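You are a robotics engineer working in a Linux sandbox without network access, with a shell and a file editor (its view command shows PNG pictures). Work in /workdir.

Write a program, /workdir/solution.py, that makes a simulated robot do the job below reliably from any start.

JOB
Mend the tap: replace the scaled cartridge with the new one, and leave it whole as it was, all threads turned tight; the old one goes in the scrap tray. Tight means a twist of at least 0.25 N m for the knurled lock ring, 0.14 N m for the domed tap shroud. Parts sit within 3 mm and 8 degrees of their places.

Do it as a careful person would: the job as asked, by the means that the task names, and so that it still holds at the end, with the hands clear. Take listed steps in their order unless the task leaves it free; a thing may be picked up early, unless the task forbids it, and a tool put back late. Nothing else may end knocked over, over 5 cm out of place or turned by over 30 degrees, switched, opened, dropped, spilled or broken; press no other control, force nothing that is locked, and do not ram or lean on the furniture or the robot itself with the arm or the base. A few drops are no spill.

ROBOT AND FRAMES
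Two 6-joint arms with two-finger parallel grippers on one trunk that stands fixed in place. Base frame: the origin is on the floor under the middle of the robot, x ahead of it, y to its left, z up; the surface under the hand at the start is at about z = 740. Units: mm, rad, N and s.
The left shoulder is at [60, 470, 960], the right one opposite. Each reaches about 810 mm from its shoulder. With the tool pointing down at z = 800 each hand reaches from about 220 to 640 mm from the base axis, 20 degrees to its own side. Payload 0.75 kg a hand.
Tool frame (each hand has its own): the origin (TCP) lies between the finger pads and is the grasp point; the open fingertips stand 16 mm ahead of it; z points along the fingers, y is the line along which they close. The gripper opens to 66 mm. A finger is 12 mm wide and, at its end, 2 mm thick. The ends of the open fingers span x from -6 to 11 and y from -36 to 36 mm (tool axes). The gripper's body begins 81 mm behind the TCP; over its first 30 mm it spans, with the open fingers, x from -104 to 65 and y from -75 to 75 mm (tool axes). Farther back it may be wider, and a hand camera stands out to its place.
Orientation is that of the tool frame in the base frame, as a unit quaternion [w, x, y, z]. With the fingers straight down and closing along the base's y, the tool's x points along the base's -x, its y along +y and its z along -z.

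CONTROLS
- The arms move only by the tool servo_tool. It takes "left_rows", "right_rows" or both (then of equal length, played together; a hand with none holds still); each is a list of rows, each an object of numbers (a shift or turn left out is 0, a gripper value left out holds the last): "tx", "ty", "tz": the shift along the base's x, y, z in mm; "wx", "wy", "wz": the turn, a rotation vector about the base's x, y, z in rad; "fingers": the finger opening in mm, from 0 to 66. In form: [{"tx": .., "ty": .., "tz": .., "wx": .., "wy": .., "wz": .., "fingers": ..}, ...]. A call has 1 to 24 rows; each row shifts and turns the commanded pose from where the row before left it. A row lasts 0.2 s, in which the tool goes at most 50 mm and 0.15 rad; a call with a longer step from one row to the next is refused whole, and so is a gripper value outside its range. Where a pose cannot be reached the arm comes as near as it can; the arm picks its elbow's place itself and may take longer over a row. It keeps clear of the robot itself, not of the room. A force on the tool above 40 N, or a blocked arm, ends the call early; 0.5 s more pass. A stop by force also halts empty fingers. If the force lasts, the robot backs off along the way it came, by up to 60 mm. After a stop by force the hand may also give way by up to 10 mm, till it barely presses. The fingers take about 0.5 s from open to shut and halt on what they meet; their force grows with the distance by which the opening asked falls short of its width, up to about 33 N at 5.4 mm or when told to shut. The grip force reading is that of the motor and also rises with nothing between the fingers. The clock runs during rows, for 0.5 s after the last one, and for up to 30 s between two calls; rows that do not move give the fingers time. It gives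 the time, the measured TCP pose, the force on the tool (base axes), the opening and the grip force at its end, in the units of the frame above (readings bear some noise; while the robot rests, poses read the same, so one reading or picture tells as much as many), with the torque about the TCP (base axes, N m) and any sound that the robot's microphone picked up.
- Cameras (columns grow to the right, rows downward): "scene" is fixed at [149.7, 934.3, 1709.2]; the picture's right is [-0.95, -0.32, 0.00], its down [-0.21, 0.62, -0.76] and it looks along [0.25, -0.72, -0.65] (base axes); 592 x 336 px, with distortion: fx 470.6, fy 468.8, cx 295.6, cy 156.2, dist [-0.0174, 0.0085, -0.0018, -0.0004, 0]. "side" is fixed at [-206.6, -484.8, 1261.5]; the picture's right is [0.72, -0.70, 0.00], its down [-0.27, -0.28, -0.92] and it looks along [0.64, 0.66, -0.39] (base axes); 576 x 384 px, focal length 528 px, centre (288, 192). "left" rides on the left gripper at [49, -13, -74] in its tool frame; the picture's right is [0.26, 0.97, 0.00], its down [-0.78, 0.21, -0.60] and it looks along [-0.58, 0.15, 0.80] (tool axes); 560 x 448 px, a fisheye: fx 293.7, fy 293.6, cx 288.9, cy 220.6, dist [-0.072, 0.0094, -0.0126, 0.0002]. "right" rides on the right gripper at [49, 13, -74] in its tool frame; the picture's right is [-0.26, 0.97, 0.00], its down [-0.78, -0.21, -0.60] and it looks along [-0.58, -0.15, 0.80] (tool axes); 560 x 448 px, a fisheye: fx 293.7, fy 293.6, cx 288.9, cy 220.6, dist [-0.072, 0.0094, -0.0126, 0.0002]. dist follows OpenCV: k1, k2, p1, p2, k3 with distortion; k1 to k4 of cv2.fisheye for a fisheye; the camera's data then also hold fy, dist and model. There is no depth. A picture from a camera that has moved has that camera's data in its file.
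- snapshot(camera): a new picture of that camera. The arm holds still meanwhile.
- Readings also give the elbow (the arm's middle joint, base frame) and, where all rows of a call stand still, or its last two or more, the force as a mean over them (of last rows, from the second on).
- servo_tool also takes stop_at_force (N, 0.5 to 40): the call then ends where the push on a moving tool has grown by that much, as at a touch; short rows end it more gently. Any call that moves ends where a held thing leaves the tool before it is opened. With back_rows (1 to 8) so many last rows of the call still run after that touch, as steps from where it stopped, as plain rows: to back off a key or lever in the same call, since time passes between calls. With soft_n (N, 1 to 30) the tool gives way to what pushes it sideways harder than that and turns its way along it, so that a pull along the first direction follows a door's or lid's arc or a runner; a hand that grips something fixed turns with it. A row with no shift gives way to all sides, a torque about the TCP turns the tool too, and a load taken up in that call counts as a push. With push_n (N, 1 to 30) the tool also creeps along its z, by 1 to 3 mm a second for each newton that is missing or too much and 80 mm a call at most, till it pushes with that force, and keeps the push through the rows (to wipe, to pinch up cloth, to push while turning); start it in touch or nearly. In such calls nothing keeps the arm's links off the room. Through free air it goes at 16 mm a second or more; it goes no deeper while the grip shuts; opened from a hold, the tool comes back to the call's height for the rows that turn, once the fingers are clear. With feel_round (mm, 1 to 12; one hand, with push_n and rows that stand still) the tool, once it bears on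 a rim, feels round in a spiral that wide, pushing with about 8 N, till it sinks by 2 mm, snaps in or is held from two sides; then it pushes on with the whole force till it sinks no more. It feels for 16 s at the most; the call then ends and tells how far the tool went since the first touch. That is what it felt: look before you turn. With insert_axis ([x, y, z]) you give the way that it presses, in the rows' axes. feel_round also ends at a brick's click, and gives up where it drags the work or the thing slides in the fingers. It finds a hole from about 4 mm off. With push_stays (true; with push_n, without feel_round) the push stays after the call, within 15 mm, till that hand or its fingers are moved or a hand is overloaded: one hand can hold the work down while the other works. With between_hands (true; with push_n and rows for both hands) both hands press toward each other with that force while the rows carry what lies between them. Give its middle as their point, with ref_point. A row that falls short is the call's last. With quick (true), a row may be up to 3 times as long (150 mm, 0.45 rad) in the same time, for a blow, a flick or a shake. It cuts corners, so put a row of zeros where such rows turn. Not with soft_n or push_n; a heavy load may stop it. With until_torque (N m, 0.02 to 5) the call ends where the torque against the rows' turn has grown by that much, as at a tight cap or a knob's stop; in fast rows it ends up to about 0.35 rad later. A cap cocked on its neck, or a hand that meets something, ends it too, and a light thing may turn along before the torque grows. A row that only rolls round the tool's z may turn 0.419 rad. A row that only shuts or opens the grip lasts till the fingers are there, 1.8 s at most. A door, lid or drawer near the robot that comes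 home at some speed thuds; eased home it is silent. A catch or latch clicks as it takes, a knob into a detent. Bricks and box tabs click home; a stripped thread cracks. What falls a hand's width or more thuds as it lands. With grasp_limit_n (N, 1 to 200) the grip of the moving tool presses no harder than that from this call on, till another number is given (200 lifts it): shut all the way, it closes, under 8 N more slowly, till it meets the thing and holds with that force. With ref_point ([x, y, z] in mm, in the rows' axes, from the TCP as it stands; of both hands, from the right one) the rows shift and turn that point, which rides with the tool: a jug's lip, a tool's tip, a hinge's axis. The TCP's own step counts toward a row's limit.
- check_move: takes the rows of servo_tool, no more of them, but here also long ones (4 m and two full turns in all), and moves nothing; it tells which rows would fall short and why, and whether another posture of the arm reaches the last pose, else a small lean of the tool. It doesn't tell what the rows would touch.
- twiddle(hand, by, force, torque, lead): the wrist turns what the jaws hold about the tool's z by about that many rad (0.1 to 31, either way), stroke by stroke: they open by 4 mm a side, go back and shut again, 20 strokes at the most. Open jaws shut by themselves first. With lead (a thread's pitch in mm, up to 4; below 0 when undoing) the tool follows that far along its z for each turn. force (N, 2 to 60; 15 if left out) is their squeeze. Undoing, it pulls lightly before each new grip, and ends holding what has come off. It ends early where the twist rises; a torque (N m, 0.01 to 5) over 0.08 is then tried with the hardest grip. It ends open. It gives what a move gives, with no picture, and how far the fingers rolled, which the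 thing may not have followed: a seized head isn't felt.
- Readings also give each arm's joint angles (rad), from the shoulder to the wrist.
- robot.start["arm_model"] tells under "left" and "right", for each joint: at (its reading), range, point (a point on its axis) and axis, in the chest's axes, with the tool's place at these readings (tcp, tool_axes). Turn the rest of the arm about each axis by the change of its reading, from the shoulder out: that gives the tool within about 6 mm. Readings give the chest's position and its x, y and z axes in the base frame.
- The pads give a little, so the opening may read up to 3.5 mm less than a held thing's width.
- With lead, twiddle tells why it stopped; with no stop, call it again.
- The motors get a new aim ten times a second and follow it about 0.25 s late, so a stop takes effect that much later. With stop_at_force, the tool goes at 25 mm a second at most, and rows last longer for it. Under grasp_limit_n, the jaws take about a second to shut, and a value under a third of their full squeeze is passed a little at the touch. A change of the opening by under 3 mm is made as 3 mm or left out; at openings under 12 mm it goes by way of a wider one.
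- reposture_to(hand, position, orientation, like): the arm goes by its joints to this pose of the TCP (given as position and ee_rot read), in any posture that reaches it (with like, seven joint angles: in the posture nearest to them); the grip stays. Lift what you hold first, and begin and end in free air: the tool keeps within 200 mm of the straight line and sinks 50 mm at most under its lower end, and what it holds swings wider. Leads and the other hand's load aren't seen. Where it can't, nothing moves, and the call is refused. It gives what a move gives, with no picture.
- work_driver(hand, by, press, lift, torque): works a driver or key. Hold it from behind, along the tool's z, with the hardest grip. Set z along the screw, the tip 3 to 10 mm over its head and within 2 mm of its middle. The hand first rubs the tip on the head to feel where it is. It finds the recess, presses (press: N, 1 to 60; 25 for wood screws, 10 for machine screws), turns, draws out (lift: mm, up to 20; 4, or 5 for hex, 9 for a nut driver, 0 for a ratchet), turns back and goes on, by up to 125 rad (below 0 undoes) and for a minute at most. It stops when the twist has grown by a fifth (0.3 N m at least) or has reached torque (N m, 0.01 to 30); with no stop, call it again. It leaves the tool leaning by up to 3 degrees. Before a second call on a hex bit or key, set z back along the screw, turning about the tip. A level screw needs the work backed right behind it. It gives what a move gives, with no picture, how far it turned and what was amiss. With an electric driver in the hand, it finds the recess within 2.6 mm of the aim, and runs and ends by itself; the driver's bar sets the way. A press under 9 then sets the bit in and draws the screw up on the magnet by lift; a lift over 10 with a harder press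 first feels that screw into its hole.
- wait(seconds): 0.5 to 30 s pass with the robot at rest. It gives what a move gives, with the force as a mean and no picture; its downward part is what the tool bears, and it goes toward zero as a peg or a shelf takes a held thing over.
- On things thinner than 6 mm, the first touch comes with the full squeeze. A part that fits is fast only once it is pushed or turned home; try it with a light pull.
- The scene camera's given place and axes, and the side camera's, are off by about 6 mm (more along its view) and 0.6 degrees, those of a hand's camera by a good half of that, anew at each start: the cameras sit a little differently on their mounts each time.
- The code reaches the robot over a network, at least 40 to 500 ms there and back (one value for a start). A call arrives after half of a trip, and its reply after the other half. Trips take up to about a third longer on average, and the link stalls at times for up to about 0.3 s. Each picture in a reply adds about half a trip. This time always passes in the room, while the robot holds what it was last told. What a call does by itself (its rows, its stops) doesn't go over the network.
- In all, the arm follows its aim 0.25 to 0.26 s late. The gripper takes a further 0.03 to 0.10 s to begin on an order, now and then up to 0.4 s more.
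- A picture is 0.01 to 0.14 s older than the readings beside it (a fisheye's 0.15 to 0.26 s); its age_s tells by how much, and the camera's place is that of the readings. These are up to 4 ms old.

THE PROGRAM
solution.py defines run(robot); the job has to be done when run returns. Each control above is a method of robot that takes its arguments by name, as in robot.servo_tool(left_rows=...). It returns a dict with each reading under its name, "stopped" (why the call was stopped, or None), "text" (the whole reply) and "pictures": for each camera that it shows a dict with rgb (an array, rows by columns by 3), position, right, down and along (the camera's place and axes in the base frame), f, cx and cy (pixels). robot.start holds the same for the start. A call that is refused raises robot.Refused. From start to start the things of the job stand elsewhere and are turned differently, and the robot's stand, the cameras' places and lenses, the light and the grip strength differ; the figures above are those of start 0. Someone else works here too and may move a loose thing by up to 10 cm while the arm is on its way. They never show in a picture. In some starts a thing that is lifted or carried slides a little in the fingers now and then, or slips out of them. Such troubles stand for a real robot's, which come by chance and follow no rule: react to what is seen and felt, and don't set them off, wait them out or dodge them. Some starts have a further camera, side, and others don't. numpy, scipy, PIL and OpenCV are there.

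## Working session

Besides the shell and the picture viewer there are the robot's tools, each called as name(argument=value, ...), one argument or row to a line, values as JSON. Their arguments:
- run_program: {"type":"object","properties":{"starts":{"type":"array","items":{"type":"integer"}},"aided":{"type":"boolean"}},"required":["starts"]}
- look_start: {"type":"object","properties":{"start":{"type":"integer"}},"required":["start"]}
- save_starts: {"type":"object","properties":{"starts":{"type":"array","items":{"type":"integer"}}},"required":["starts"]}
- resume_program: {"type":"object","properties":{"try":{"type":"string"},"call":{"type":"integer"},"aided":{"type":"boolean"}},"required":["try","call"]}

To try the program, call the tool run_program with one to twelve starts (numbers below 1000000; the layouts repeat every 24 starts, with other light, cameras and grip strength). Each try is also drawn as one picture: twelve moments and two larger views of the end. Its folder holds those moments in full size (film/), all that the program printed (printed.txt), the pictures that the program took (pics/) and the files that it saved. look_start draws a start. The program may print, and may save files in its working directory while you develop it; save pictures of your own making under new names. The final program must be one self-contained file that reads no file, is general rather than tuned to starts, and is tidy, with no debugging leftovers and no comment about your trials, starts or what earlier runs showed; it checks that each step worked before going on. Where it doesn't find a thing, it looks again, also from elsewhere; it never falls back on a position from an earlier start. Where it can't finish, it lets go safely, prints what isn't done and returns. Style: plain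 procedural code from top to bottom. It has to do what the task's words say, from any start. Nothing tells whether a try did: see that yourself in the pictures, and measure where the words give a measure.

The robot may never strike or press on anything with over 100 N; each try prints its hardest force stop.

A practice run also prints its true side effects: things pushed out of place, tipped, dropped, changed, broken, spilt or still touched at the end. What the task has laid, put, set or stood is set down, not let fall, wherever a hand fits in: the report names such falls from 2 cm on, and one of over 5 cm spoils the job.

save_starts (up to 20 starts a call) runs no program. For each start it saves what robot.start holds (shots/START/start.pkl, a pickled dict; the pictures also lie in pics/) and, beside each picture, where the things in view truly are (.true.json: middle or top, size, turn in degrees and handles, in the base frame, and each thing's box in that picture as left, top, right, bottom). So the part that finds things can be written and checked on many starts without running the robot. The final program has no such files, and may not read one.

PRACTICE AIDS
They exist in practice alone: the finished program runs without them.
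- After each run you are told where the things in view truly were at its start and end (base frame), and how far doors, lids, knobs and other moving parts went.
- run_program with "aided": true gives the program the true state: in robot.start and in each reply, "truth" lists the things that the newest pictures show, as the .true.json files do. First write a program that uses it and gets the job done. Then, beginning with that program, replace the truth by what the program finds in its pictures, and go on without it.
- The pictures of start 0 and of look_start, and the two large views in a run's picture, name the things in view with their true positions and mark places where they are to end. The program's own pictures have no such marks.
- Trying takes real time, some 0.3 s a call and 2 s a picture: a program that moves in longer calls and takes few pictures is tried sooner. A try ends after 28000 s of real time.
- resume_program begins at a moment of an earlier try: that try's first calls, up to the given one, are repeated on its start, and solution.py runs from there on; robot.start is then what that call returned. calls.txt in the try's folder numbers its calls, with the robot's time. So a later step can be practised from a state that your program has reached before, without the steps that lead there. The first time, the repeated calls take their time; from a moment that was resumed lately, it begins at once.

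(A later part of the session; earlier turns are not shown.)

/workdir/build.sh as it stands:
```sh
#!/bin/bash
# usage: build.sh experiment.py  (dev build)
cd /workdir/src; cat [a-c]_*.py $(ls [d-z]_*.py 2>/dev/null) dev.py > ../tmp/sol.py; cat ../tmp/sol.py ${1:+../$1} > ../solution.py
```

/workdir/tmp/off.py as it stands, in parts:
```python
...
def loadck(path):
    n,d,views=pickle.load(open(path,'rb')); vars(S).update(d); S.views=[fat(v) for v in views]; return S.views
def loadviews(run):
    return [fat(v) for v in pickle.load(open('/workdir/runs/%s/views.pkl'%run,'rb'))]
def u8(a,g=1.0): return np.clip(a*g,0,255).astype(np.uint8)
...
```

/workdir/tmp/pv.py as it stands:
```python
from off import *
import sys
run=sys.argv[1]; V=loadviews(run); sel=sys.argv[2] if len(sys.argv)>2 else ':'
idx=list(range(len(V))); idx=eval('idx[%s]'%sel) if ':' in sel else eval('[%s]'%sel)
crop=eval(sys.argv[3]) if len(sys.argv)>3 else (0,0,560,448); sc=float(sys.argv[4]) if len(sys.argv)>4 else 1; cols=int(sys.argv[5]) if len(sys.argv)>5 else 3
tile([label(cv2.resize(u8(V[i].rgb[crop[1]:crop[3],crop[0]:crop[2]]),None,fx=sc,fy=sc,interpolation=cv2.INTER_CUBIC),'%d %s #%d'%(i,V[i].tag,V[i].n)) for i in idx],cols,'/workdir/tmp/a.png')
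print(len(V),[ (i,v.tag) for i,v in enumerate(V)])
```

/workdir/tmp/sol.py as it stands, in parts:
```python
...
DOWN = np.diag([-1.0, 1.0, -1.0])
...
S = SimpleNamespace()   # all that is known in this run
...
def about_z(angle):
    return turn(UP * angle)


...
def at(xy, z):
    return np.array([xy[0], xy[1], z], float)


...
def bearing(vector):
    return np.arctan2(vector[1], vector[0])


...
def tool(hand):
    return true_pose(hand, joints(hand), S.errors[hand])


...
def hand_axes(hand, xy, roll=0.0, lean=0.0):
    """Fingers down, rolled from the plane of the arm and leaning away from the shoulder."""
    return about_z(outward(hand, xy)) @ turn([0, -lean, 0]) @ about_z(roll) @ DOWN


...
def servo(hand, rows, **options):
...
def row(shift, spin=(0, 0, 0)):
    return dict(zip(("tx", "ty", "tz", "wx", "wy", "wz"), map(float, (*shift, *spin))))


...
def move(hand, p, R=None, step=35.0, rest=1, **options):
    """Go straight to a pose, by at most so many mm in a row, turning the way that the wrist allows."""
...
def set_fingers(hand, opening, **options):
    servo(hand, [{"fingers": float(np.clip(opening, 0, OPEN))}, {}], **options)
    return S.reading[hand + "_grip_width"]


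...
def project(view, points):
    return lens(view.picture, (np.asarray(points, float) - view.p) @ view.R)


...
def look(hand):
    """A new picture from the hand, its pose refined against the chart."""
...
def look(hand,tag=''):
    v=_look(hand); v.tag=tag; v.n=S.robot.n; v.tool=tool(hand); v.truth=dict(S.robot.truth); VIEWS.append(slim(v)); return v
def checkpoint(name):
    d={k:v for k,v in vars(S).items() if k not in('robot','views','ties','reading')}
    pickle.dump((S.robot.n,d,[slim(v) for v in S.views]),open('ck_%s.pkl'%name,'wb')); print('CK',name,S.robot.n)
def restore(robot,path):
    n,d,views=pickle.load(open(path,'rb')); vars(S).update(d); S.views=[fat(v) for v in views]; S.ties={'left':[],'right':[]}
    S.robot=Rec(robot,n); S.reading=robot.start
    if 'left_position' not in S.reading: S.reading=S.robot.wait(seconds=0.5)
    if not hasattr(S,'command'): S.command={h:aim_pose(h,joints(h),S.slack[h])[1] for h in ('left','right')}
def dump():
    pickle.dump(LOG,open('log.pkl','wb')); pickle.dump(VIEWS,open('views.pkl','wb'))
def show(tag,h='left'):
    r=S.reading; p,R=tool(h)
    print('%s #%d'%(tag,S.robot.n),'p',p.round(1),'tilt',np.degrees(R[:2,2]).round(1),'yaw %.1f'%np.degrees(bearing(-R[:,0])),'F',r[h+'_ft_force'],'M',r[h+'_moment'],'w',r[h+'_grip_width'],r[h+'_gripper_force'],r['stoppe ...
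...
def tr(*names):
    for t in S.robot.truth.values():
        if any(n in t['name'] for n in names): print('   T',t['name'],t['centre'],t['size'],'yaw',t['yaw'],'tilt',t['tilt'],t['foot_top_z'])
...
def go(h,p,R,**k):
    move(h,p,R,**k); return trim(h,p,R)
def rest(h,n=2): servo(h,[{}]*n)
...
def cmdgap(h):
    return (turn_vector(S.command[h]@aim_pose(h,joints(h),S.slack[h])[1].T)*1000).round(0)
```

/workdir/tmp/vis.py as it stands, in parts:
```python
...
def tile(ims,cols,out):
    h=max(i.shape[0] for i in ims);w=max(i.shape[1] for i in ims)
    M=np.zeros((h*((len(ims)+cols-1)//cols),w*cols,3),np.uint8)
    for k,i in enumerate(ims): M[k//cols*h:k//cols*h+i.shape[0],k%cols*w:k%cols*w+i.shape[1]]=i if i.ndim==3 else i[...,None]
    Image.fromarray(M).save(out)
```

```bash
cd /workdir && cat runs/012_start2/printed.txt | cut -c1-170 | head -60
```

```text
at #192 p [471.3 130.7 890.9] tilt [-0.3  0.3] yaw -0.8 F [2.3, -2.2, 1.2] M [-0.03, -0.03, 0.02] w 66.1 0.0  
grip #194 p [470.9 130.6 890.4] tilt [-0.3  0.4] yaw -0.8 F [2.7, -1.6, 2.1] M [-0.03, -0.03, 0.0] w 32.2 12.6  
   T hot limit ring [470.0, 135.0, 876.0] [33.0, 33.0, 9.0] yaw -90.0 tilt 0 [872.0, 881.0]
up #197 p [471.  130.9 894.6] tilt [0.1 0.1] yaw -0.4 F [7.0, -7.3, -3.0] M [-0.05, -0.11, -0.07] w 32.2 12.7  
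   T hot limit ring [470.0, 135.0, 881.0] [33.0, 33.0, 9.0] yaw -90.0 tilt 1 [876.0, 885.0]
up #199 p [471.4 130.5 900.5] tilt [-0.1  0.1] yaw -0.3 F [1.2, -1.4, -4.7] M [-0.11, -0.07, 0.14] w 32.2 12.6  
   T hot limit ring [470.0, 135.0, 886.0] [33.0, 33.0, 9.0] yaw -90.0 tilt 0 [882.0, 891.0]
up #201 p [471.9 130.9 910.8] tilt [ 0.3 -0.3] yaw -0.9 F [-0.4, -0.8, -5.8] M [0.01, -0.13, 0.08] w 32.2 12.5  
   T hot limit ring [471.0, 135.0, 897.0] [33.0, 33.0, 9.0] yaw -90.0 tilt 1 [892.0, 902.0]
up #203 p [472.  130.9 927.9] tilt [ 0.2 -0.1] yaw -0.8 F [1.4, 0.5, -5.1] M [-0.1, -0.05, -0.11] w 32.2 12.3  
   T hot limit ring [471.0, 135.0, 914.0] [33.0, 33.0, 9.0] yaw -90.0 tilt 1 [909.0, 919.0]
up #205 p [471.3 128.6 953.5] tilt [ 0.2 -0.3] yaw -1.1 F [1.1, -1.0, -4.6] M [-0.11, -0.01, -0.11] w 32.2 12.3  
   T hot limit ring [470.0, 133.0, 939.0] [33.0, 33.0, 9.0] yaw -90.0 tilt 1 [935.0, 944.0]
   T hot limit ring [438.0, 354.0, 754.0] [33.0, 33.0, 9.0] yaw -90.0 tilt 1 [749.0, 759.0]
down #213 p [440.5 350.2 758.5] tilt [ 0.2 -0. ] yaw -0.8 F [-6.0, 2.1, 4.1] M [0.15, 0.17, 0.0] w 32.2 12.1  
   T hot limit ring [438.0, 354.0, 744.0] [33.0, 33.0, 9.0] yaw -90.0 tilt 0 [740.0, 749.0]
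CK lock0 235
grip #236 p [471.3 130.7 867.6] tilt [-0.3  0.2] yaw -177.2 F [2.1, -1.2, 2.8] M [0.4, 0.25, 0.03] w 45.9 32.5  
pull #237 p [471.1 130.6 867.7] tilt [-0.3  0.2] yaw -177.2 F [-8.3, 6.8, -11.2] M [-0.26, -0.35, -0.03] w 45.9 33.1  
spin #238 p [471.1 130.6 867.8] tilt [-0.4  0.2] yaw -175.3 F [-9.6, 9.7, -12.6] M [-0.37, -0.32, -0.45] w 45.9 33.2  
spin #239 p [471.  130.6 867.8] tilt [-0.4  0.3] yaw -172.2 F [-9.9, 9.4, -13.3] M [-0.37, -0.36, -0.38] w 45.9 32.6  
spin #240 p [471.  130.7 867.8] tilt [-0.4  0.3] yaw -166.2 F [-6.6, 6.9, -12.8] M [-0.37, -0.42, -0.23] w 45.9 32.6  
spin #241 p [471.7 130.5 869.7] tilt [-1.3  0.2] yaw 97.7 F [8.3, -4.8, -1.9] M [-0.05, 0.32, -0.13] w 45.9 33.2  
   T knurled lock ring [470.0, 135.0, 859.0] [46.0, 46.0, 27.0] yaw -174.0 tilt 0 [846.0, 873.0]
back #243 p [471.8 130.5 869.6] tilt [-1.  0.] yaw 97.7 F [8.8, -6.3, 4.5] M [0.08, 0.51, -0.11] w 45.9 33.3  
open #244 p [473.4 130.  868.2] tilt [-0.4 -0.2] yaw 98.2 F [6.6, -4.4, 0.3] M [0.02, 0.13, -0.11] w 65.8 0.1  
trim #255 p [470.3 131.2 868.1] tilt [ 0.3 -0.3] yaw -176.8 F [7.4, -5.5, 0.2] M [0.02, 0.16, -0.11] w 65.8 0.0  
grip #256 p [470.  130.8 868. ] tilt [ 0.3 -0.4] yaw -176.8 F [10.1, -8.5, 2.1] M [0.11, 0.23, 0.03] w 45.9 33.2  
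pull #257 p [469.8 130.8 868.1] tilt [ 0.1 -0.4] yaw -176.8 F [2.5, -1.8, -8.6] M [-0.21, -0.22, 0.01] w 45.9 32.8  
spin #258 p [471.3 131.5 869.6] tilt [-0.2 -0.4] yaw 98.0 F [12.9, -9.4, -3.7] M [-0.1, -0.44, -0.11] w 45.6 32.8  
   T knurled lock ring [470.0, 135.0, 860.0] [46.0, 46.0, 27.0] yaw 100.0 tilt 0 [847.0, 874.0]
back #260 p [471.2 131.6 869.5] tilt [ 0.1 -0.6] yaw 98.1 F [12.8, -9.1, 2.8] M [0.16, 0.48, -0.15] w 45.6 33.0  
open #261 p [469.9 131.9 868. ] tilt [-0.1 -0.7] yaw 98.1 F [8.2, -5.6, -0.1] M [0.13, 0.07, 0.01] w 65.8 0.0  
trim #268 p [471.3 130.3 870.1] tilt [ 0.  -0.1] yaw -177.0 F [5.2, -4.7, 1.1] M [0.11, 0.02, 0.04] w 65.8 0.0  
grip #269 p [471.5 130.8 870. ] tilt [ 0. -0.] yaw -177.2 F [-1.7, 1.8, -0.2] M [0.15, -0.12, 0.04] w 46.2 32.5  
pull #270 p [471.3 130.8 870.2] tilt [-0.1  0.1] yaw -177.2 F [-6.0, 5.5, -10.6] M [-0.16, -0.31, 0.03] w 46.2 32.6  
spin #271 p [471.4 131.8 871.3] tilt [-1.   0.2] yaw 97.2 F [7.9, -6.6, -3.8] M [-0.1, -0.47, -0.18] w 45.9 31.0  
   T knurled lock ring [470.0, 135.0, 862.0] [46.0, 46.0, 27.0] yaw 9.0 tilt 0 [848.0, 875.0]
back #273 p [471.4 131.9 871.3] tilt [-0.8 -0.1] yaw 97.4 F [9.6, -6.4, 5.3] M [0.25, 0.39, -0.18] w 45.6 31.4  
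open #274 p [472.  131.4 870.2] tilt [-0.5 -0.3] yaw 97.7 F [7.5, -5.5, 1.5] M [0.02, 0.13, -0.1] w 65.8 0.0  
trim #285 p [471.2 130.2 871.5] tilt [0.  0.1] yaw -177.0 F [9.5, -7.2, -0.7] M [-0.08, 0.06, -0.08] w 65.8 0.2  
grip #286 p [471.3 130.9 871.4] tilt [0.1 0.2] yaw -177.0 F [1.3, -1.1, -0.3] M [-0.08, -0.1, -0.02] w 46.2 32.6  
pull #287 p [469.9 130.9 871.6] tilt [-0.1  0.4] yaw -177.1 F [-0.1, 0.4, -10.5] M [-0.06, -0.28, 0.0] w 45.9 31.8  
spin #288 p [471.1 131.9 874.1] tilt [-0.6  0.1] yaw 97.7 F [8.9, -8.4, -3.2] M [-0.06, -0.08, -0.15] w 45.9 31.4  
   T knurled lock ring [470.0, 135.0, 864.0] [46.0, 46.0, 27.0] yaw -80.0 tilt 0 [850.0, 878.0]
back #290 p [471.6 131.4 873.1] tilt [-0.2 -0.1] yaw 97.7 F [10.3, -8.3, 1.0] M [0.15, 0.14, -0.12] w 45.9 31.8  
open #291 p [471.7 131.5 873.1] tilt [-0.2 -0.1] yaw 98.1 F [4.4, -3.3, -1.5] M [-0.11, -0.04, -0.12] w 65.8 0.0  
trim #297 p [470.6 130.7 871.6] tilt [-0.2 -0.5] yaw -177.1 F [8.3, -7.0, -0.8] M [0.02, 0.12, -0.1] w 65.8 0.1  
grip #298 p [470.9 131.1 871.6] tilt [-0.1 -0.3] yaw -177.1 F [6.0, -4.2, -0.4] M [0.03, 0.08, -0.01] w 46.5 33.0  
pull #299 p [470.  131.2 872.7] tilt [-0.3 -0.2] yaw -177.2 F [3.7, -2.7, -5.9] M [-0.27, -0.15, -0.04] w 46.5 33.0  
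spin #300 p [471.  130.9 875.9] tilt [-0.3 -0.4] yaw 97.7 F [9.6, -6.7, -3.1] M [0.04, 0.04, -0.15] w 45.9 31.2  
   T knurled lock ring [470.0, 135.0, 867.0] [46.0, 46.0, 27.0] yaw -169.0 tilt 1 [853.0, 881.0]
CK lock1 301
```

```bash
cd /workdir && cat > tmp/e7.py <<'EOF'
def run(robot):
    restore(robot,'/workdir/runs/012_start2/ck_lock1.pkl'); h='left'; A=S.axis
    R=tool(h)[1]; R=about_z(bearing(-R[:,0]))@DOWN
    move(h,at(A,900),R,step=8,rest=2); show('up'); look(h,'up'); tr('lock','washer')
    move(h,at(A,950),R,step=15,rest=2); show('up'); look(h,'up'); tr('lock','washer')
    P=(350,310); R=hand_axes(h,P,0.5)
    move(h,at(P,950),R); go(h,at(P,775),R); look(h,'over'); tr('lock'); move(h,at(P,755),R,step=3,stop_at_force=8); show('down'); print(cmdgap(h)); set_fingers(h,66); rest(h); look(h,'put'); tr('lock')
    move(h,at(P,850),R); print(cmdgap(h)); move(h,at(P,960),R); print(cmdgap(h))
    for z,roll in ((925,0.7),(925,-0.9),(885,0.7),(885,-0.9),(885,2.3),(885,-2.4),(860,0.7),(860,-0.9)):
        R=hand_axes(h,A,roll); go(h,at(A,z),R); look(h,'stack'); print(cmdgap(h))
    tr('ring','washer','cart'); print(S.robot.truth.keys())
    checkpoint('wash0')
    dump()
EOF
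./build.sh tmp/e7.py
```

```text
(no output)
```

resume_program(
  try="012_start2",
  call=301,
  aided=true,
)

```text
start 2: the program ran to its end; ended at 496 s after 84 calls; force stops 0; side effects: none; picture: runs/013_start2/film.png
truly, at the start (base frame, mm): new cartridge middle [477.0, -20.0, 779.0], turned 154.0 degrees; domed tap shroud middle [470.0, 135.0, 864.0], turned -90.0 degrees; tap lever middle [434.0, 135.0, 902.0], turned -90.0 degrees; scrap tray top [475.0, -140.0, 744.0], turned -90.0 degrees; scrap tray middle [475.0, -140.0, 751.0], turned -90.0 degrees; tap leaflet middle [710.0, 14.0, 873.0], turned -104.0 degrees
truly, at the end (base frame, mm): new cartridge middle [477.0, -20.0, 779.0], turned 154.0 degrees; thrust washer middle [470.0, 135.0, 865.0], turned -90.0 degrees; hot limit ring middle [438.0, 354.0, 744.0], turned -90.0 degrees; knurled lock ring middle [350.0, 313.0, 754.0], turned 93.0 degrees; domed tap shroud middle [354.0, 403.0, 764.0], turned -162.0 degrees; tap lever middle [406.0, 445.0, 752.0], turned -92.0 degrees; scaled cartridge middle [468.0, 135.0, 865.0], turned -90.0 degrees; scrap tray top [475.0, -140.0, 744.0], turned -90.0 degrees; tap leaflet middle [710.0, 14.0, 873.0], turned -104.0 degrees; scrap tray middle [475.0, -140.0, 751.0], turned -90.0 degrees
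up #302 p [469.9 129.  905.1] tilt [ 0.2 -0.2] yaw 97.8 F [-0.1, -0.8, -6.6] M [-0.1, -0.05, -0.08] w 45.9 31.3  
   T knurled lock ring [468.0, 134.0, 899.0] [46.0, 46.0, 27.0] yaw -169.0 tilt 0 [885.0, 913.0]
   T thrust washer [470.0, 135.0, 865.0] [38.0, 38.0, 6.0] yaw -90.0 tilt 0 [862.0, 868.0]
up #304 p [472.4 128.  957.7] tilt [ 0.6 -0.4] yaw 97.6 F [-1.1, 1.8, -5.2] M [-0.14, -0.04, -0.09] w 45.9 31.2  
   T knurled lock ring [471.0, 133.0, 951.0] [46.0, 46.0, 27.0] yaw -169.0 tilt 1 [937.0, 965.0]
   T thrust washer [470.0, 135.0, 865.0] [38.0, 38.0, 6.0] yaw -90.0 tilt 0 [862.0, 868.0]
   T knurled lock ring [348.0, 314.0, 767.0] [46.0, 46.0, 27.0] yaw 93.0 tilt 1 [753.0, 781.0]
down #312 p [351.8 309.5 761.3] tilt [0.2 0.2] yaw 0.2 F [1.1, -0.6, 1.4] M [-0.09, -0.09, -0.14] w 45.9 31.3 stopped in row 8 (left hand): the force on the tool changed by as much as was asked; the commanded pose now lies on the row's line, as far along as the tool got stopped in row 8 (left hand): the force on the tool changed by as much as was asked; the commanded pose now lies on the row's line, as far along as the tool got
[-5. -5. -8.]
   T knurled lock ring [350.0, 313.0, 754.0] [46.0, 46.0, 27.0] yaw 93.0 tilt 0 [740.0, 767.0]
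[ 2.  1. -6.]
[ 1.  0. -5.]
[ 3. -6. -7.]
[1. 8. 0.]
[ -1.  -3. -10.]
[-10.   3.  -8.]
[ 8.  5. -8.]
[ 1.  4. -4.]
[ 3.  2. -9.]
[-4.  4. -8.]
   T new cartridge [477.0, -20.0, 779.0] [35.0, 38.0, 78.0] yaw 154.0 tilt 0 [740.0, 818.0]
   T hot limit ring [438.0, 354.0, 744.0] [33.0, 33.0, 9.0] yaw -90.0 tilt 0 [740.0, 749.0]
   T knurled lock ring [350.0, 313.0, 754.0] [46.0, 46.0, 27.0] yaw 93.0 tilt 0 [740.0, 767.0]
   T scaled cartridge [468.0, 135.0, 865.0] [35.0, 38.0, 78.0] yaw -90.0 tilt 0 [826.0, 904.0]
   T thrust washer [470.0, 135.0, 865.0] [38.0, 38.0, 6.0] yaw -90.0 tilt 0 [862.0, 868.0]
dict_keys(['new cartridge', 'hot limit ring', 'knurled lock ring', 'domed tap shroud', 'tap lever', 'scaled cartridge', 'tap leaflet', 'scrap tray', 'thrust washer'])
CK wash0 385
```

```bash
cd /workdir/tmp; python3 pv.py 013_start2 6,7,8,9,10,11 "(130,0,430,300)" 2 3
```

```text
12 [(0, 'up'), (1, 'up'), (2, 'over'), (3, 'put'), (4, 'stack'), (5, 'stack'), (6, 'stack'), (7, 'stack'), (8, 'stack'), (9, 'stack'), (10, 'stack'), (11, 'stack')]
```

View /workdir/tmp/a.png

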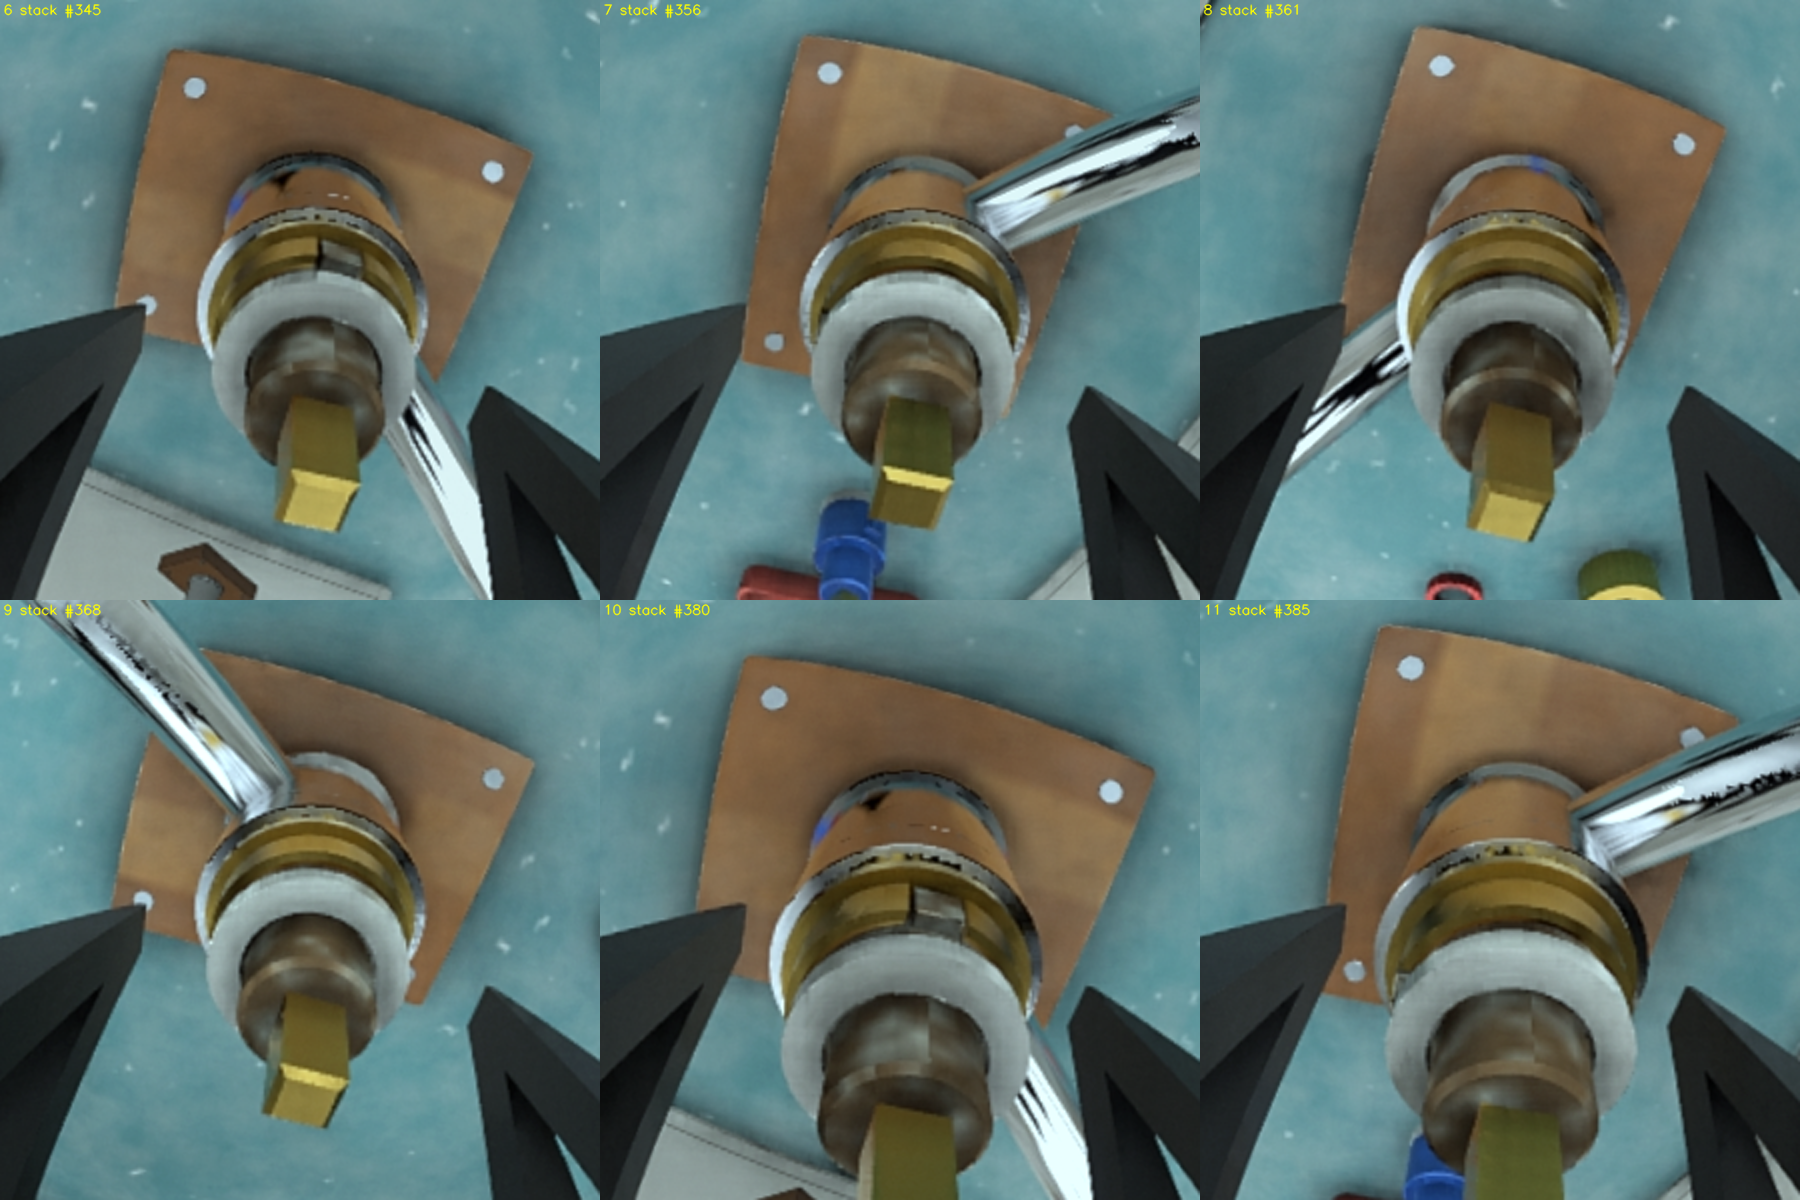

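```bash
cd /workdir
cat > tmp/e8.py <<'EOF'
def run(robot):
    restore(robot,'/workdir/runs/013_start2/ck_wash0.pkl'); h='left'; A=S.axis
    R=about_z(S.yaw)@DOWN
    go(h,at(A,878.5),R); show('at'); look(h,'at')
    set_fingers(h,0,grasp_limit_n=15); show('grip'); rest(h); look(h,'grip'); tr('washer')
    for z in (885,900,925,950):
        move(h,at(A,z),R,step=5,rest=2); show('up'); look(h,'up'); tr('washer')
    P=(440,280)
    move(h,at(P,950),R); go(h,at(P,768),R); look(h,'over'); tr('washer'); move(h,at(P,756.5),R,step=3); show('down'); set_fingers(h,52); rest(h); look(h,'put'); tr('washer')
    move(h,at(P,800),R,rest=2); look(h,'put'); move(h,at(P,950),R); set_fingers(h,66,grasp_limit_n=200)
    move(h,at(A,950),R); go(h,at(A,910),R); look(h,'cart');  go(h,at(A,882),R); look(h,'cart')
    checkpoint('cart0')
    set_fingers(h,0); show('grip'); look(h,'grip')
    for k in range(10):
        servo(h,[row((0,0,2.5))]*2+[{},{}]); show('pull')
        if k%2: look(h,'pull'); tr('scaled')
    move(h,at(A,960),R,rest=2); show('up'); look(h,'up'); tr('scaled')
    P=(330,30); R=hand_axes(h,P,0.5)
    move(h,at(P,960),R); go(h,at(P,810),R); move(h,at(P,790),R,step=3,stop_at_force=8); show('down'); set_fingers(h,66); rest(h); look(h,'put'); tr('scaled')
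    move(h,at(P,950),R)
    for z,roll in ((925,0.7),(885,0.7),(885,-0.9),(885,2.3),(885,-2.4),(850,0.7),(850,-2.4)):
        R=hand_axes(h,A,roll); move(h,at(A,max(z,880)),R); go(h,at(A,z),R); look(h,'empty')
    move(h,at(A,950),R)
    checkpoint('empty')
    dump()
EOF
./build.sh tmp/e8.py
```

```text
(no output)
```

resume_program(
  try="013_start2",
  call=385,
  aided=true,
)

```text
start 2: the program ran to its end; ended at 639 s after 117 calls; force stops 0; side effects: none; picture: runs/014_start2/film.png
truly, at the start (base frame, mm): new cartridge middle [477.0, -20.0, 779.0], turned 154.0 degrees; domed tap shroud middle [470.0, 135.0, 864.0], turned -90.0 degrees; tap lever middle [434.0, 135.0, 902.0], turned -90.0 degrees; scrap tray top [475.0, -140.0, 744.0], turned -90.0 degrees; scrap tray middle [475.0, -140.0, 751.0], turned -90.0 degrees; tap leaflet middle [710.0, 14.0, 873.0], turned -104.0 degrees
truly, at the end (base frame, mm): new cartridge middle [477.0, -20.0, 779.0], turned 154.0 degrees; thrust washer middle [438.0, 284.0, 743.0], turned -90.0 degrees; hot limit ring middle [438.0, 354.0, 744.0], turned -90.0 degrees; knurled lock ring middle [350.0, 313.0, 754.0], turned 94.0 degrees; domed tap shroud middle [354.0, 403.0, 764.0], turned -162.0 degrees; tap lever middle [406.0, 445.0, 752.0], turned -92.0 degrees; scaled cartridge middle [334.0, 32.0, 779.0], turned -121.0 degrees; scrap tray top [475.0, -140.0, 744.0], turned -90.0 degrees; tap leaflet middle [710.0, 14.0, 873.0], turned -104.0 degrees; scrap tray middle [475.0, -140.0, 751.0], turned -90.0 degrees
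grip #427 p [470.3 131.1 880.2] tilt [-0.3  0.4] yaw -0.8 F [-4.2, 4.6, 2.7] M [-0.16, -0.11, 0.06] w 22.7 32.5  
pull #429 p [470.2 131.1 880.2] tilt [-0.3  0.4] yaw -0.8 F [-3.5, 1.9, -3.2] M [-0.26, -0.25, 0.07] w 22.7 32.9  
pull #430 p [469.9 131.2 880.3] tilt [-0.4  0.5] yaw -0.8 F [2.2, -2.5, -5.7] M [-0.04, -0.14, 0.11] w 22.7 33.3  
   T scaled cartridge [469.0, 135.0, 865.0] [35.0, 38.0, 78.0] yaw -90.0 tilt 1 [826.0, 905.0]
pull #432 p [469.1 131.2 880.4] tilt [-0.6  0.5] yaw -0.8 F [-2.5, 0.2, -10.2] M [-0.31, -0.42, 0.09] w 22.7 33.5  
pull #433 p [468.8 131.1 881.5] tilt [-0.9  0.7] yaw -0.7 F [-5.9, 3.3, -15.0] M [-0.34, -0.39, 0.16] w 22.7 32.8  
   T scaled cartridge [468.0, 135.0, 866.0] [35.0, 38.0, 78.0] yaw -91.0 tilt 1 [827.0, 906.0]
pull #435 p [468.3 131.1 883.1] tilt [-1.2  0.8] yaw -0.8 F [-6.5, 4.4, -18.7] M [-0.42, -0.42, 0.12] w 22.7 33.7  
pull #436 p [468.3 131.1 885.4] tilt [-1.4  0.9] yaw -0.8 F [-4.4, 3.2, -19.0] M [-0.39, -0.46, 0.11] w 22.7 33.0  
   T scaled cartridge [468.0, 135.0, 870.0] [35.0, 38.0, 78.0] yaw -91.0 tilt 2 [830.0, 910.0]
pull #438 p [467.7 131.2 887.9] tilt [-1.6  1. ] yaw -0.8 F [-5.6, 2.7, -21.1] M [-0.42, -0.45, 0.11] w 22.7 32.8  
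pull #439 p [467.5 131.  889.8] tilt [-1.7  1.1] yaw -0.9 F [-3.7, 1.8, -22.1] M [-0.46, -0.45, 0.1] w 22.7 33.0  
   T scaled cartridge [467.0, 135.0, 874.0] [35.0, 38.0, 78.0] yaw -91.0 tilt 3 [834.0, 915.0]
pull #441 p [467.  131.3 894.8] tilt [-2.2  1.3] yaw -1.0 F [-1.2, -2.0, -17.7] M [-0.42, -0.33, 0.1] w 22.7 32.8  
pull #442 p [466.5 134.3 911.4] tilt [-1.9  1.6] yaw -0.9 F [0.1, -1.0, -4.8] M [-0.12, -0.03, 0.08] w 22.7 32.9  
   T scaled cartridge [466.0, 139.0, 896.0] [35.0, 38.0, 78.0] yaw -93.0 tilt 7 [854.0, 937.0]
up #444 p [476.  126.4 980.1] tilt [ 1.7 -1.3] yaw -0.7 F [2.7, -1.5, -3.8] M [-0.12, -0.03, -0.09] w 22.7 32.6  
   T scaled cartridge [476.0, 130.0, 965.0] [35.0, 38.0, 78.0] yaw -93.0 tilt 11 [922.0, 1007.0]
down #453 p [329.5  32.7 796.3] tilt [-0.4  0.3] yaw -29.9 F [0.5, -1.8, -0.2] M [-0.08, -0.1, -0.03] w 22.7 33.0 stopped in row 8 (left hand): the force on the tool changed by as much as was asked; the commanded pose now lies on the row's line, as far along as the tool got stopped in row 8 (left hand): the force on the tool changed by as much as was asked; the commanded pose now lies on the row's line, as far along as the tool got
   T scaled cartridge [334.0, 32.0, 779.0] [35.0, 38.0, 78.0] yaw -121.0 tilt 0 [740.0, 818.0]
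CK empty 502
```

```bash
cd /workdir/tmp; head -24 ../runs/014_start2/printed.txt | cut -c1-160; python3 pv.py 014_start2 1,10,-6,-4,-2,-1 "(130,0,430,300)" 2 3
```

```text
at #390 p [471.4 130.6 878.2] tilt [0.5 0.1] yaw -0.7 F [4.5, -3.2, 2.0] M [0.08, 0.07, -0.04] w 65.8 0.0  
grip #392 p [469.9 131.1 879. ] tilt [-0.   0.2] yaw -0.7 F [-7.1, 6.0, 0.3] M [-0.02, -0.09, 0.01] w 37.0 12.6  
   T thrust washer [469.0, 135.0, 866.0] [38.0, 38.0, 6.0] yaw -90.0 tilt 0 [863.0, 869.0]
up #395 p [471.4 129.7 885.2] tilt [0.3 0.1] yaw -0.7 F [7.0, -6.9, -3.0] M [0.21, 0.11, 0.15] w 37.0 12.8  
   T thrust washer [471.0, 134.0, 872.0] [38.0, 38.0, 6.0] yaw -90.0 tilt 1 [869.0, 875.0]
up #397 p [473.7 129.8 903.2] tilt [ 0.4 -0.3] yaw -0.7 F [-0.6, -0.6, -5.8] M [-0.01, -0.11, 0.08] w 37.0 12.7  
   T thrust washer [473.0, 134.0, 890.0] [38.0, 38.0, 6.0] yaw -90.0 tilt 1 [887.0, 894.0]
up #399 p [473.1 128.7 929.6] tilt [ 0.5 -0.8] yaw -0.7 F [0.4, 1.4, -4.7] M [-0.09, -0.03, -0.12] w 37.0 12.5  
   T thrust washer [472.0, 133.0, 917.0] [38.0, 38.0, 6.0] yaw -90.0 tilt 1 [913.0, 920.0]
up #401 p [472.3 128.7 956.7] tilt [ 0.6 -0.6] yaw -0.8 F [-1.5, 1.1, -4.3] M [-0.12, -0.01, -0.11] w 37.0 12.5  
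   T thrust washer [472.0, 133.0, 944.0] [38.0, 38.0, 6.0] yaw -90.0 tilt 1 [940.0, 947.0]
   T thrust washer [439.0, 284.0, 756.0] [38.0, 38.0, 6.0] yaw -90.0 tilt 0 [753.0, 759.0]
down #411 p [439.7 280.2 757.4] tilt [ 0.4 -0.1] yaw -0.6 F [0.8, -1.5, 3.6] M [0.0, 0.1, 0.17] w 37.0 12.7  
   T thrust washer [438.0, 284.0, 743.0] [38.0, 38.0, 6.0] yaw -90.0 tilt 0 [740.0, 746.0]
CK cart0 426
grip #427 p [470.3 131.1 880.2] tilt [-0.3  0.4] yaw -0.8 F [-4.2, 4.6, 2.7] M [-0.16, -0.11, 0.06] w 22.7 32.5  
pull #429 p [470.2 131.1 880.2] tilt [-0.3  0.4] yaw -0.8 F [-3.5, 1.9, -3.2] M [-0.26, -0.25, 0.07] w 22.7 32.9  
pull #430 p [469.9 131.2 880.3] tilt [-0.4  0.5] yaw -0.8 F [2.2, -2.5, -5.7] M [-0.04, -0.14, 0.11] w 22.7 33.3  
   T scaled cartridge [469.0, 135.0, 865.0] [35.0, 38.0, 78.0] yaw -90.0 tilt 1 [826.0, 905.0]
pull #432 p [469.1 131.2 880.4] tilt [-0.6  0.5] yaw -0.8 F [-2.5, 0.2, -10.2] M [-0.31, -0.42, 0.09] w 22.7 33.5  
pull #433 p [468.8 131.1 881.5] tilt [-0.9  0.7] yaw -0.7 F [-5.9, 3.3, -15.0] M [-0.34, -0.39, 0.16] w 22.7 32.8  
   T scaled cartridge [468.0, 135.0, 866.0] [35.0, 38.0, 78.0] yaw -91.0 tilt 1 [827.0, 906.0]
pull #435 p [468.3 131.1 883.1] tilt [-1.2  0.8] yaw -0.8 F [-6.5, 4.4, -18.7] M [-0.42, -0.42, 0.12] w 22.7 33.7  
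pull #436 p [468.3 131.1 885.4] tilt [-1.4  0.9] yaw -0.8 F [-4.4, 3.2, -19.0] M [-0.39, -0.46, 0.11] w 22.7 33.0  
26 [(0, 'at'), (1, 'grip'), (2, 'up'), (3, 'up'), (4, 'up'), (5, 'up'), (6, 'over'), (7, 'put'), (8, 'put'), (9, 'cart'), (10, 'cart'), (11, 'grip'), (12, 'pull'), (13, 'pull'), (14, 'pull'), (15, 'pull'), (16, 'pull'), (17, 'up'), (18, 'put'), (19, 'empty'), (20, 'empty'), (21, 'empty'), (22, 'empty'), (23, 'empty'), (24, 'empty'), (25, 'empty')]
```

View /workdir/tmp/a.png

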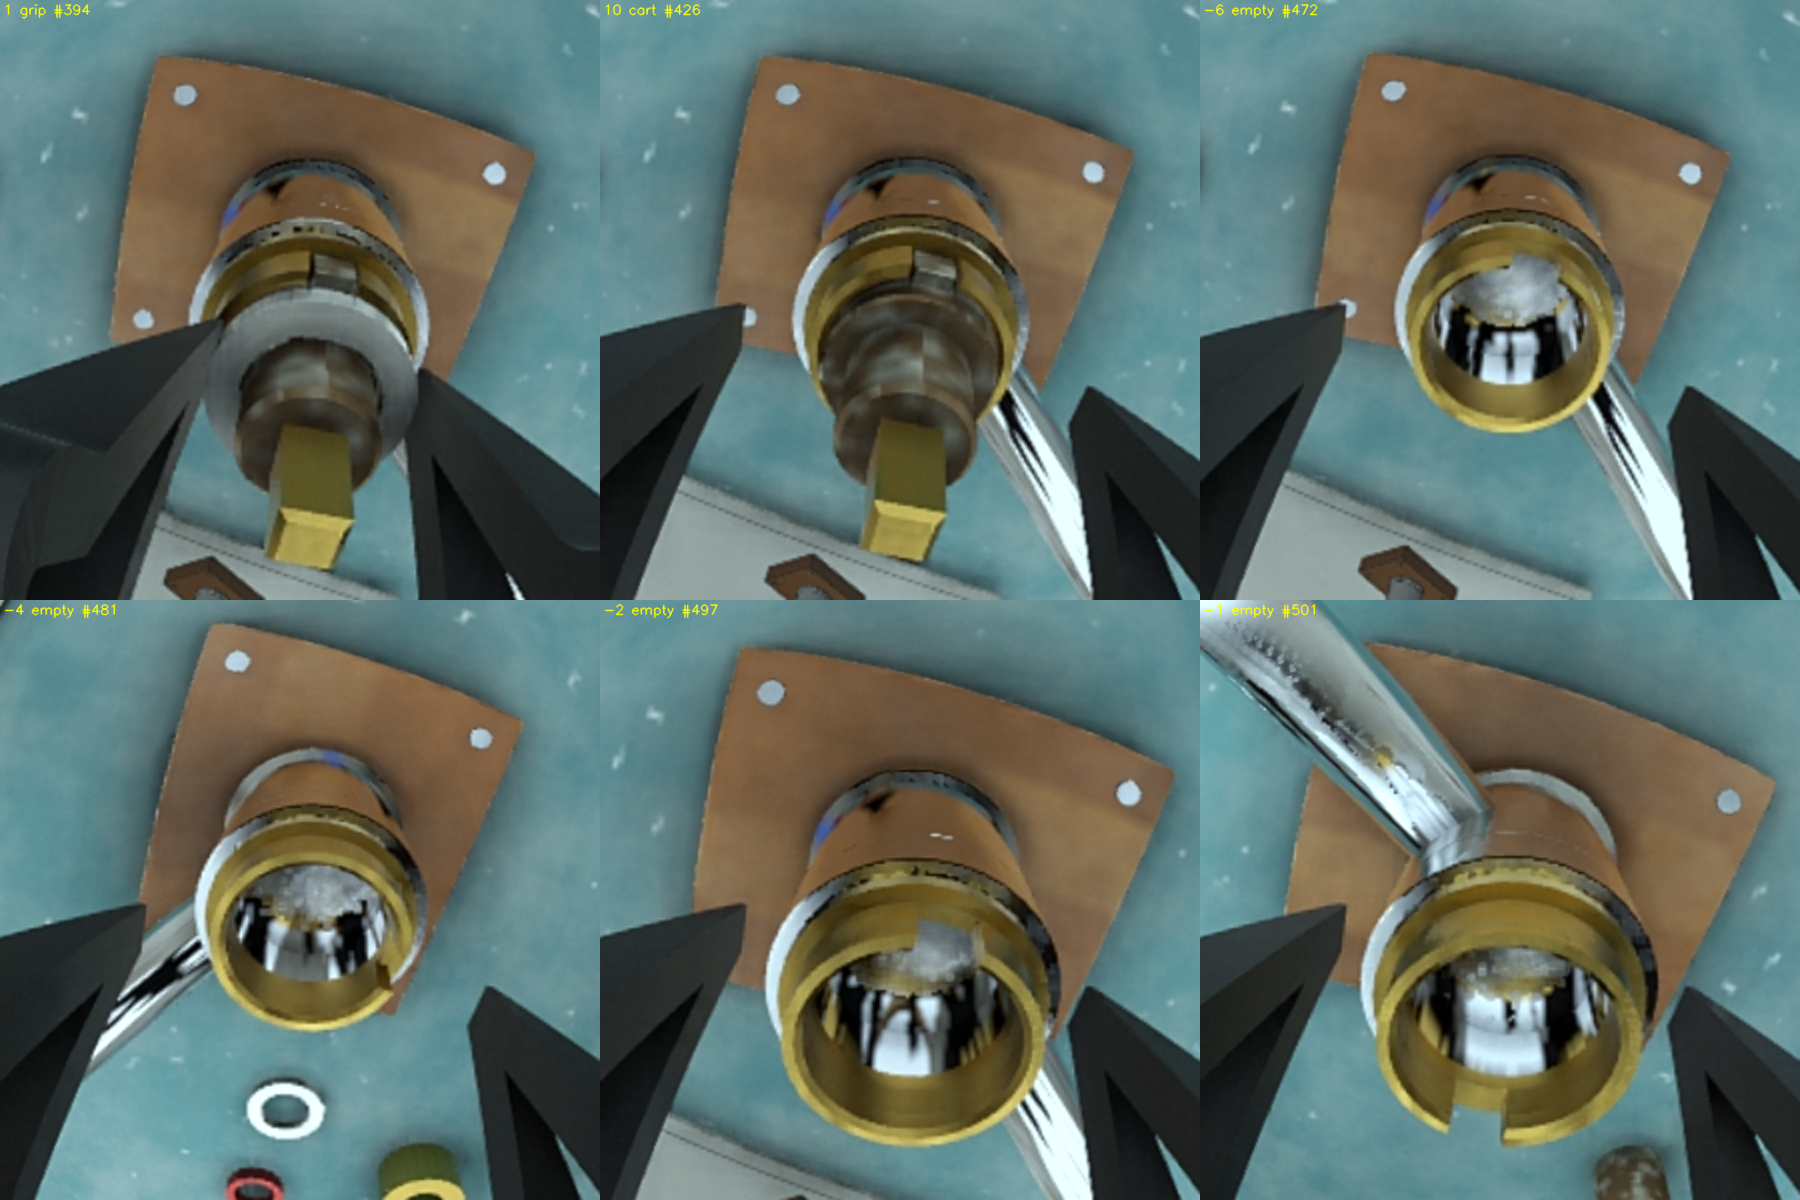

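```bash
cd /workdir/tmp; python3 pv.py 014_start2 11,13,15,16,17,18 "(130,50,430,350)" 2 3
```

```text
26 [(0, 'at'), (1, 'grip'), (2, 'up'), (3, 'up'), (4, 'up'), (5, 'up'), (6, 'over'), (7, 'put'), (8, 'put'), (9, 'cart'), (10, 'cart'), (11, 'grip'), (12, 'pull'), (13, 'pull'), (14, 'pull'), (15, 'pull'), (16, 'pull'), (17, 'up'), (18, 'put'), (19, 'empty'), (20, 'empty'), (21, 'empty'), (22, 'empty'), (23, 'empty'), (24, 'empty'), (25, 'empty')]
```

View /workdir/tmp/a.png

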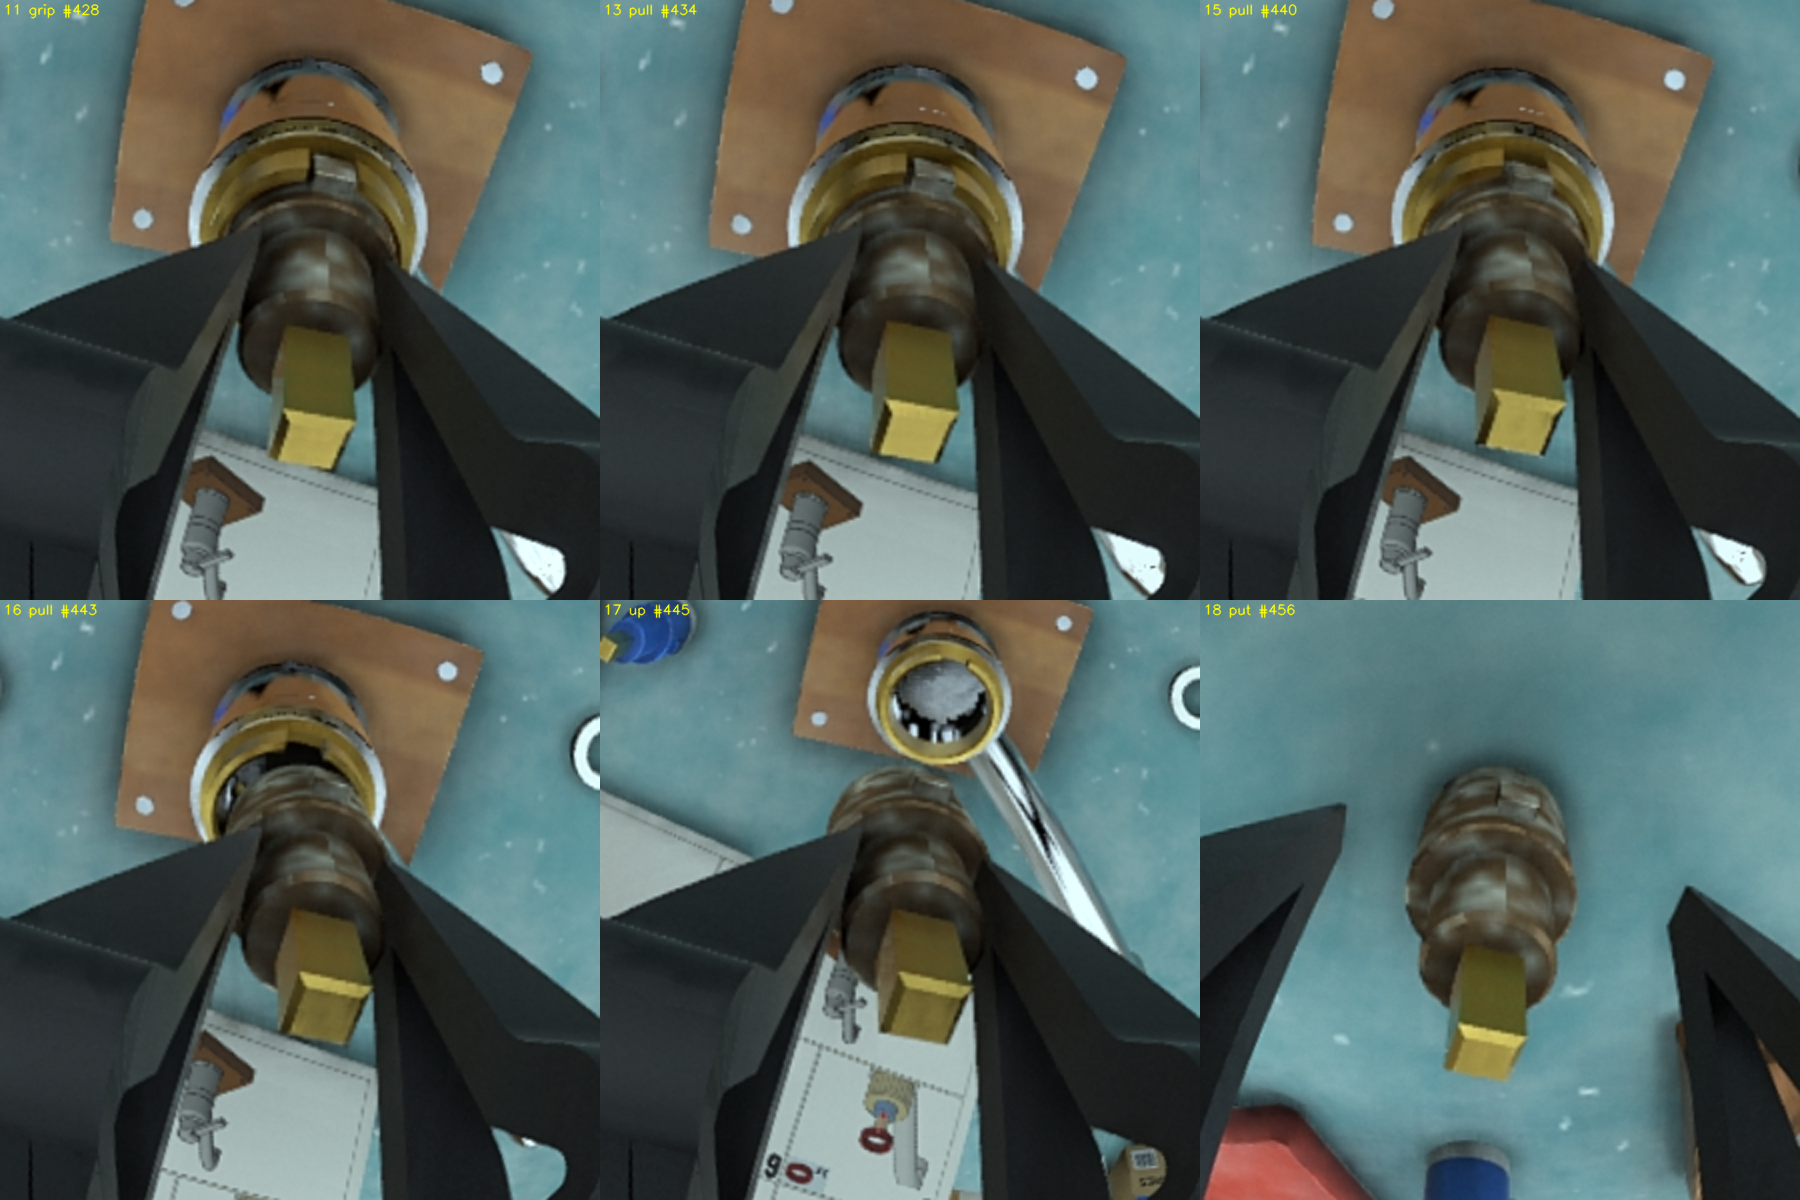

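```bash
cd /workdir/tmp; cat > t3.py <<'EOF'
from off import *
loadck('/workdir/runs/014_start2/ck_empty.pkl'); A=S.axis
V=loadviews('014_start2')
def circ(im,v,c,r,z,sc,o,col=(255,255,0)):
    a=np.linspace(0,2*np.pi,60); P=np.c_[c[0]+r*np.cos(a),c[1]+r*np.sin(a),np.full(60,z)]
    for u in (project(v,P)-o+0.5)*sc-0.5: cv2.circle(im,tuple(int(round(x)) for x in u),1,col,-1)
def crop(v,o=(180,70),w=230,h=250,sc=4): return np.ascontiguousarray(cv2.resize(u8(v.rgb[o[1]:o[1]+h,o[0]:o[0]+w],1.3),None,fx=sc,fy=sc,interpolation=cv2.INTER_CUBIC)),sc,np.array(o)
if __name__=='__main__':
    ims=[]
    v=V[10]; im,sc,o=crop(v)
    for r,z in ((17.5,862),(12,862),(12,886),(21,856),(24,844),(26,840)): circ(im,v,A,r,z,sc,o)
    for z in (886,904):
        for x in (-5,5):
            for y in (-5,5): cv2.circle(im,tuple(((project(v,at(A,z)+about_z(S.yaw)@[x,y,0])-o+.5)*sc).astype(int)),2,(255,0,255),-1)
    # finger planes
    p,R=v.tool
    for s in (-1,1):
        for z in range(16,-60,-4):
            for x in (-2,8.4): cv2.circle(im,tuple(((project(v,p+R@[x,s*33,z])-o+.5)*sc).astype(int)),2,(0,255,0),-1)
    ims.append(im)
    v=V[-1]; im,sc,o=crop(v)
    for r,z in ((18.5,856),(21,856),(24,844),(26,840),(18.5,826),(18.5,840)): circ(im,v,A,r,z,sc,o)
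    ims.append(im)
    tile(ims,2,'a.png')
EOF
python3 t3.py
```

```text
(no output)
```

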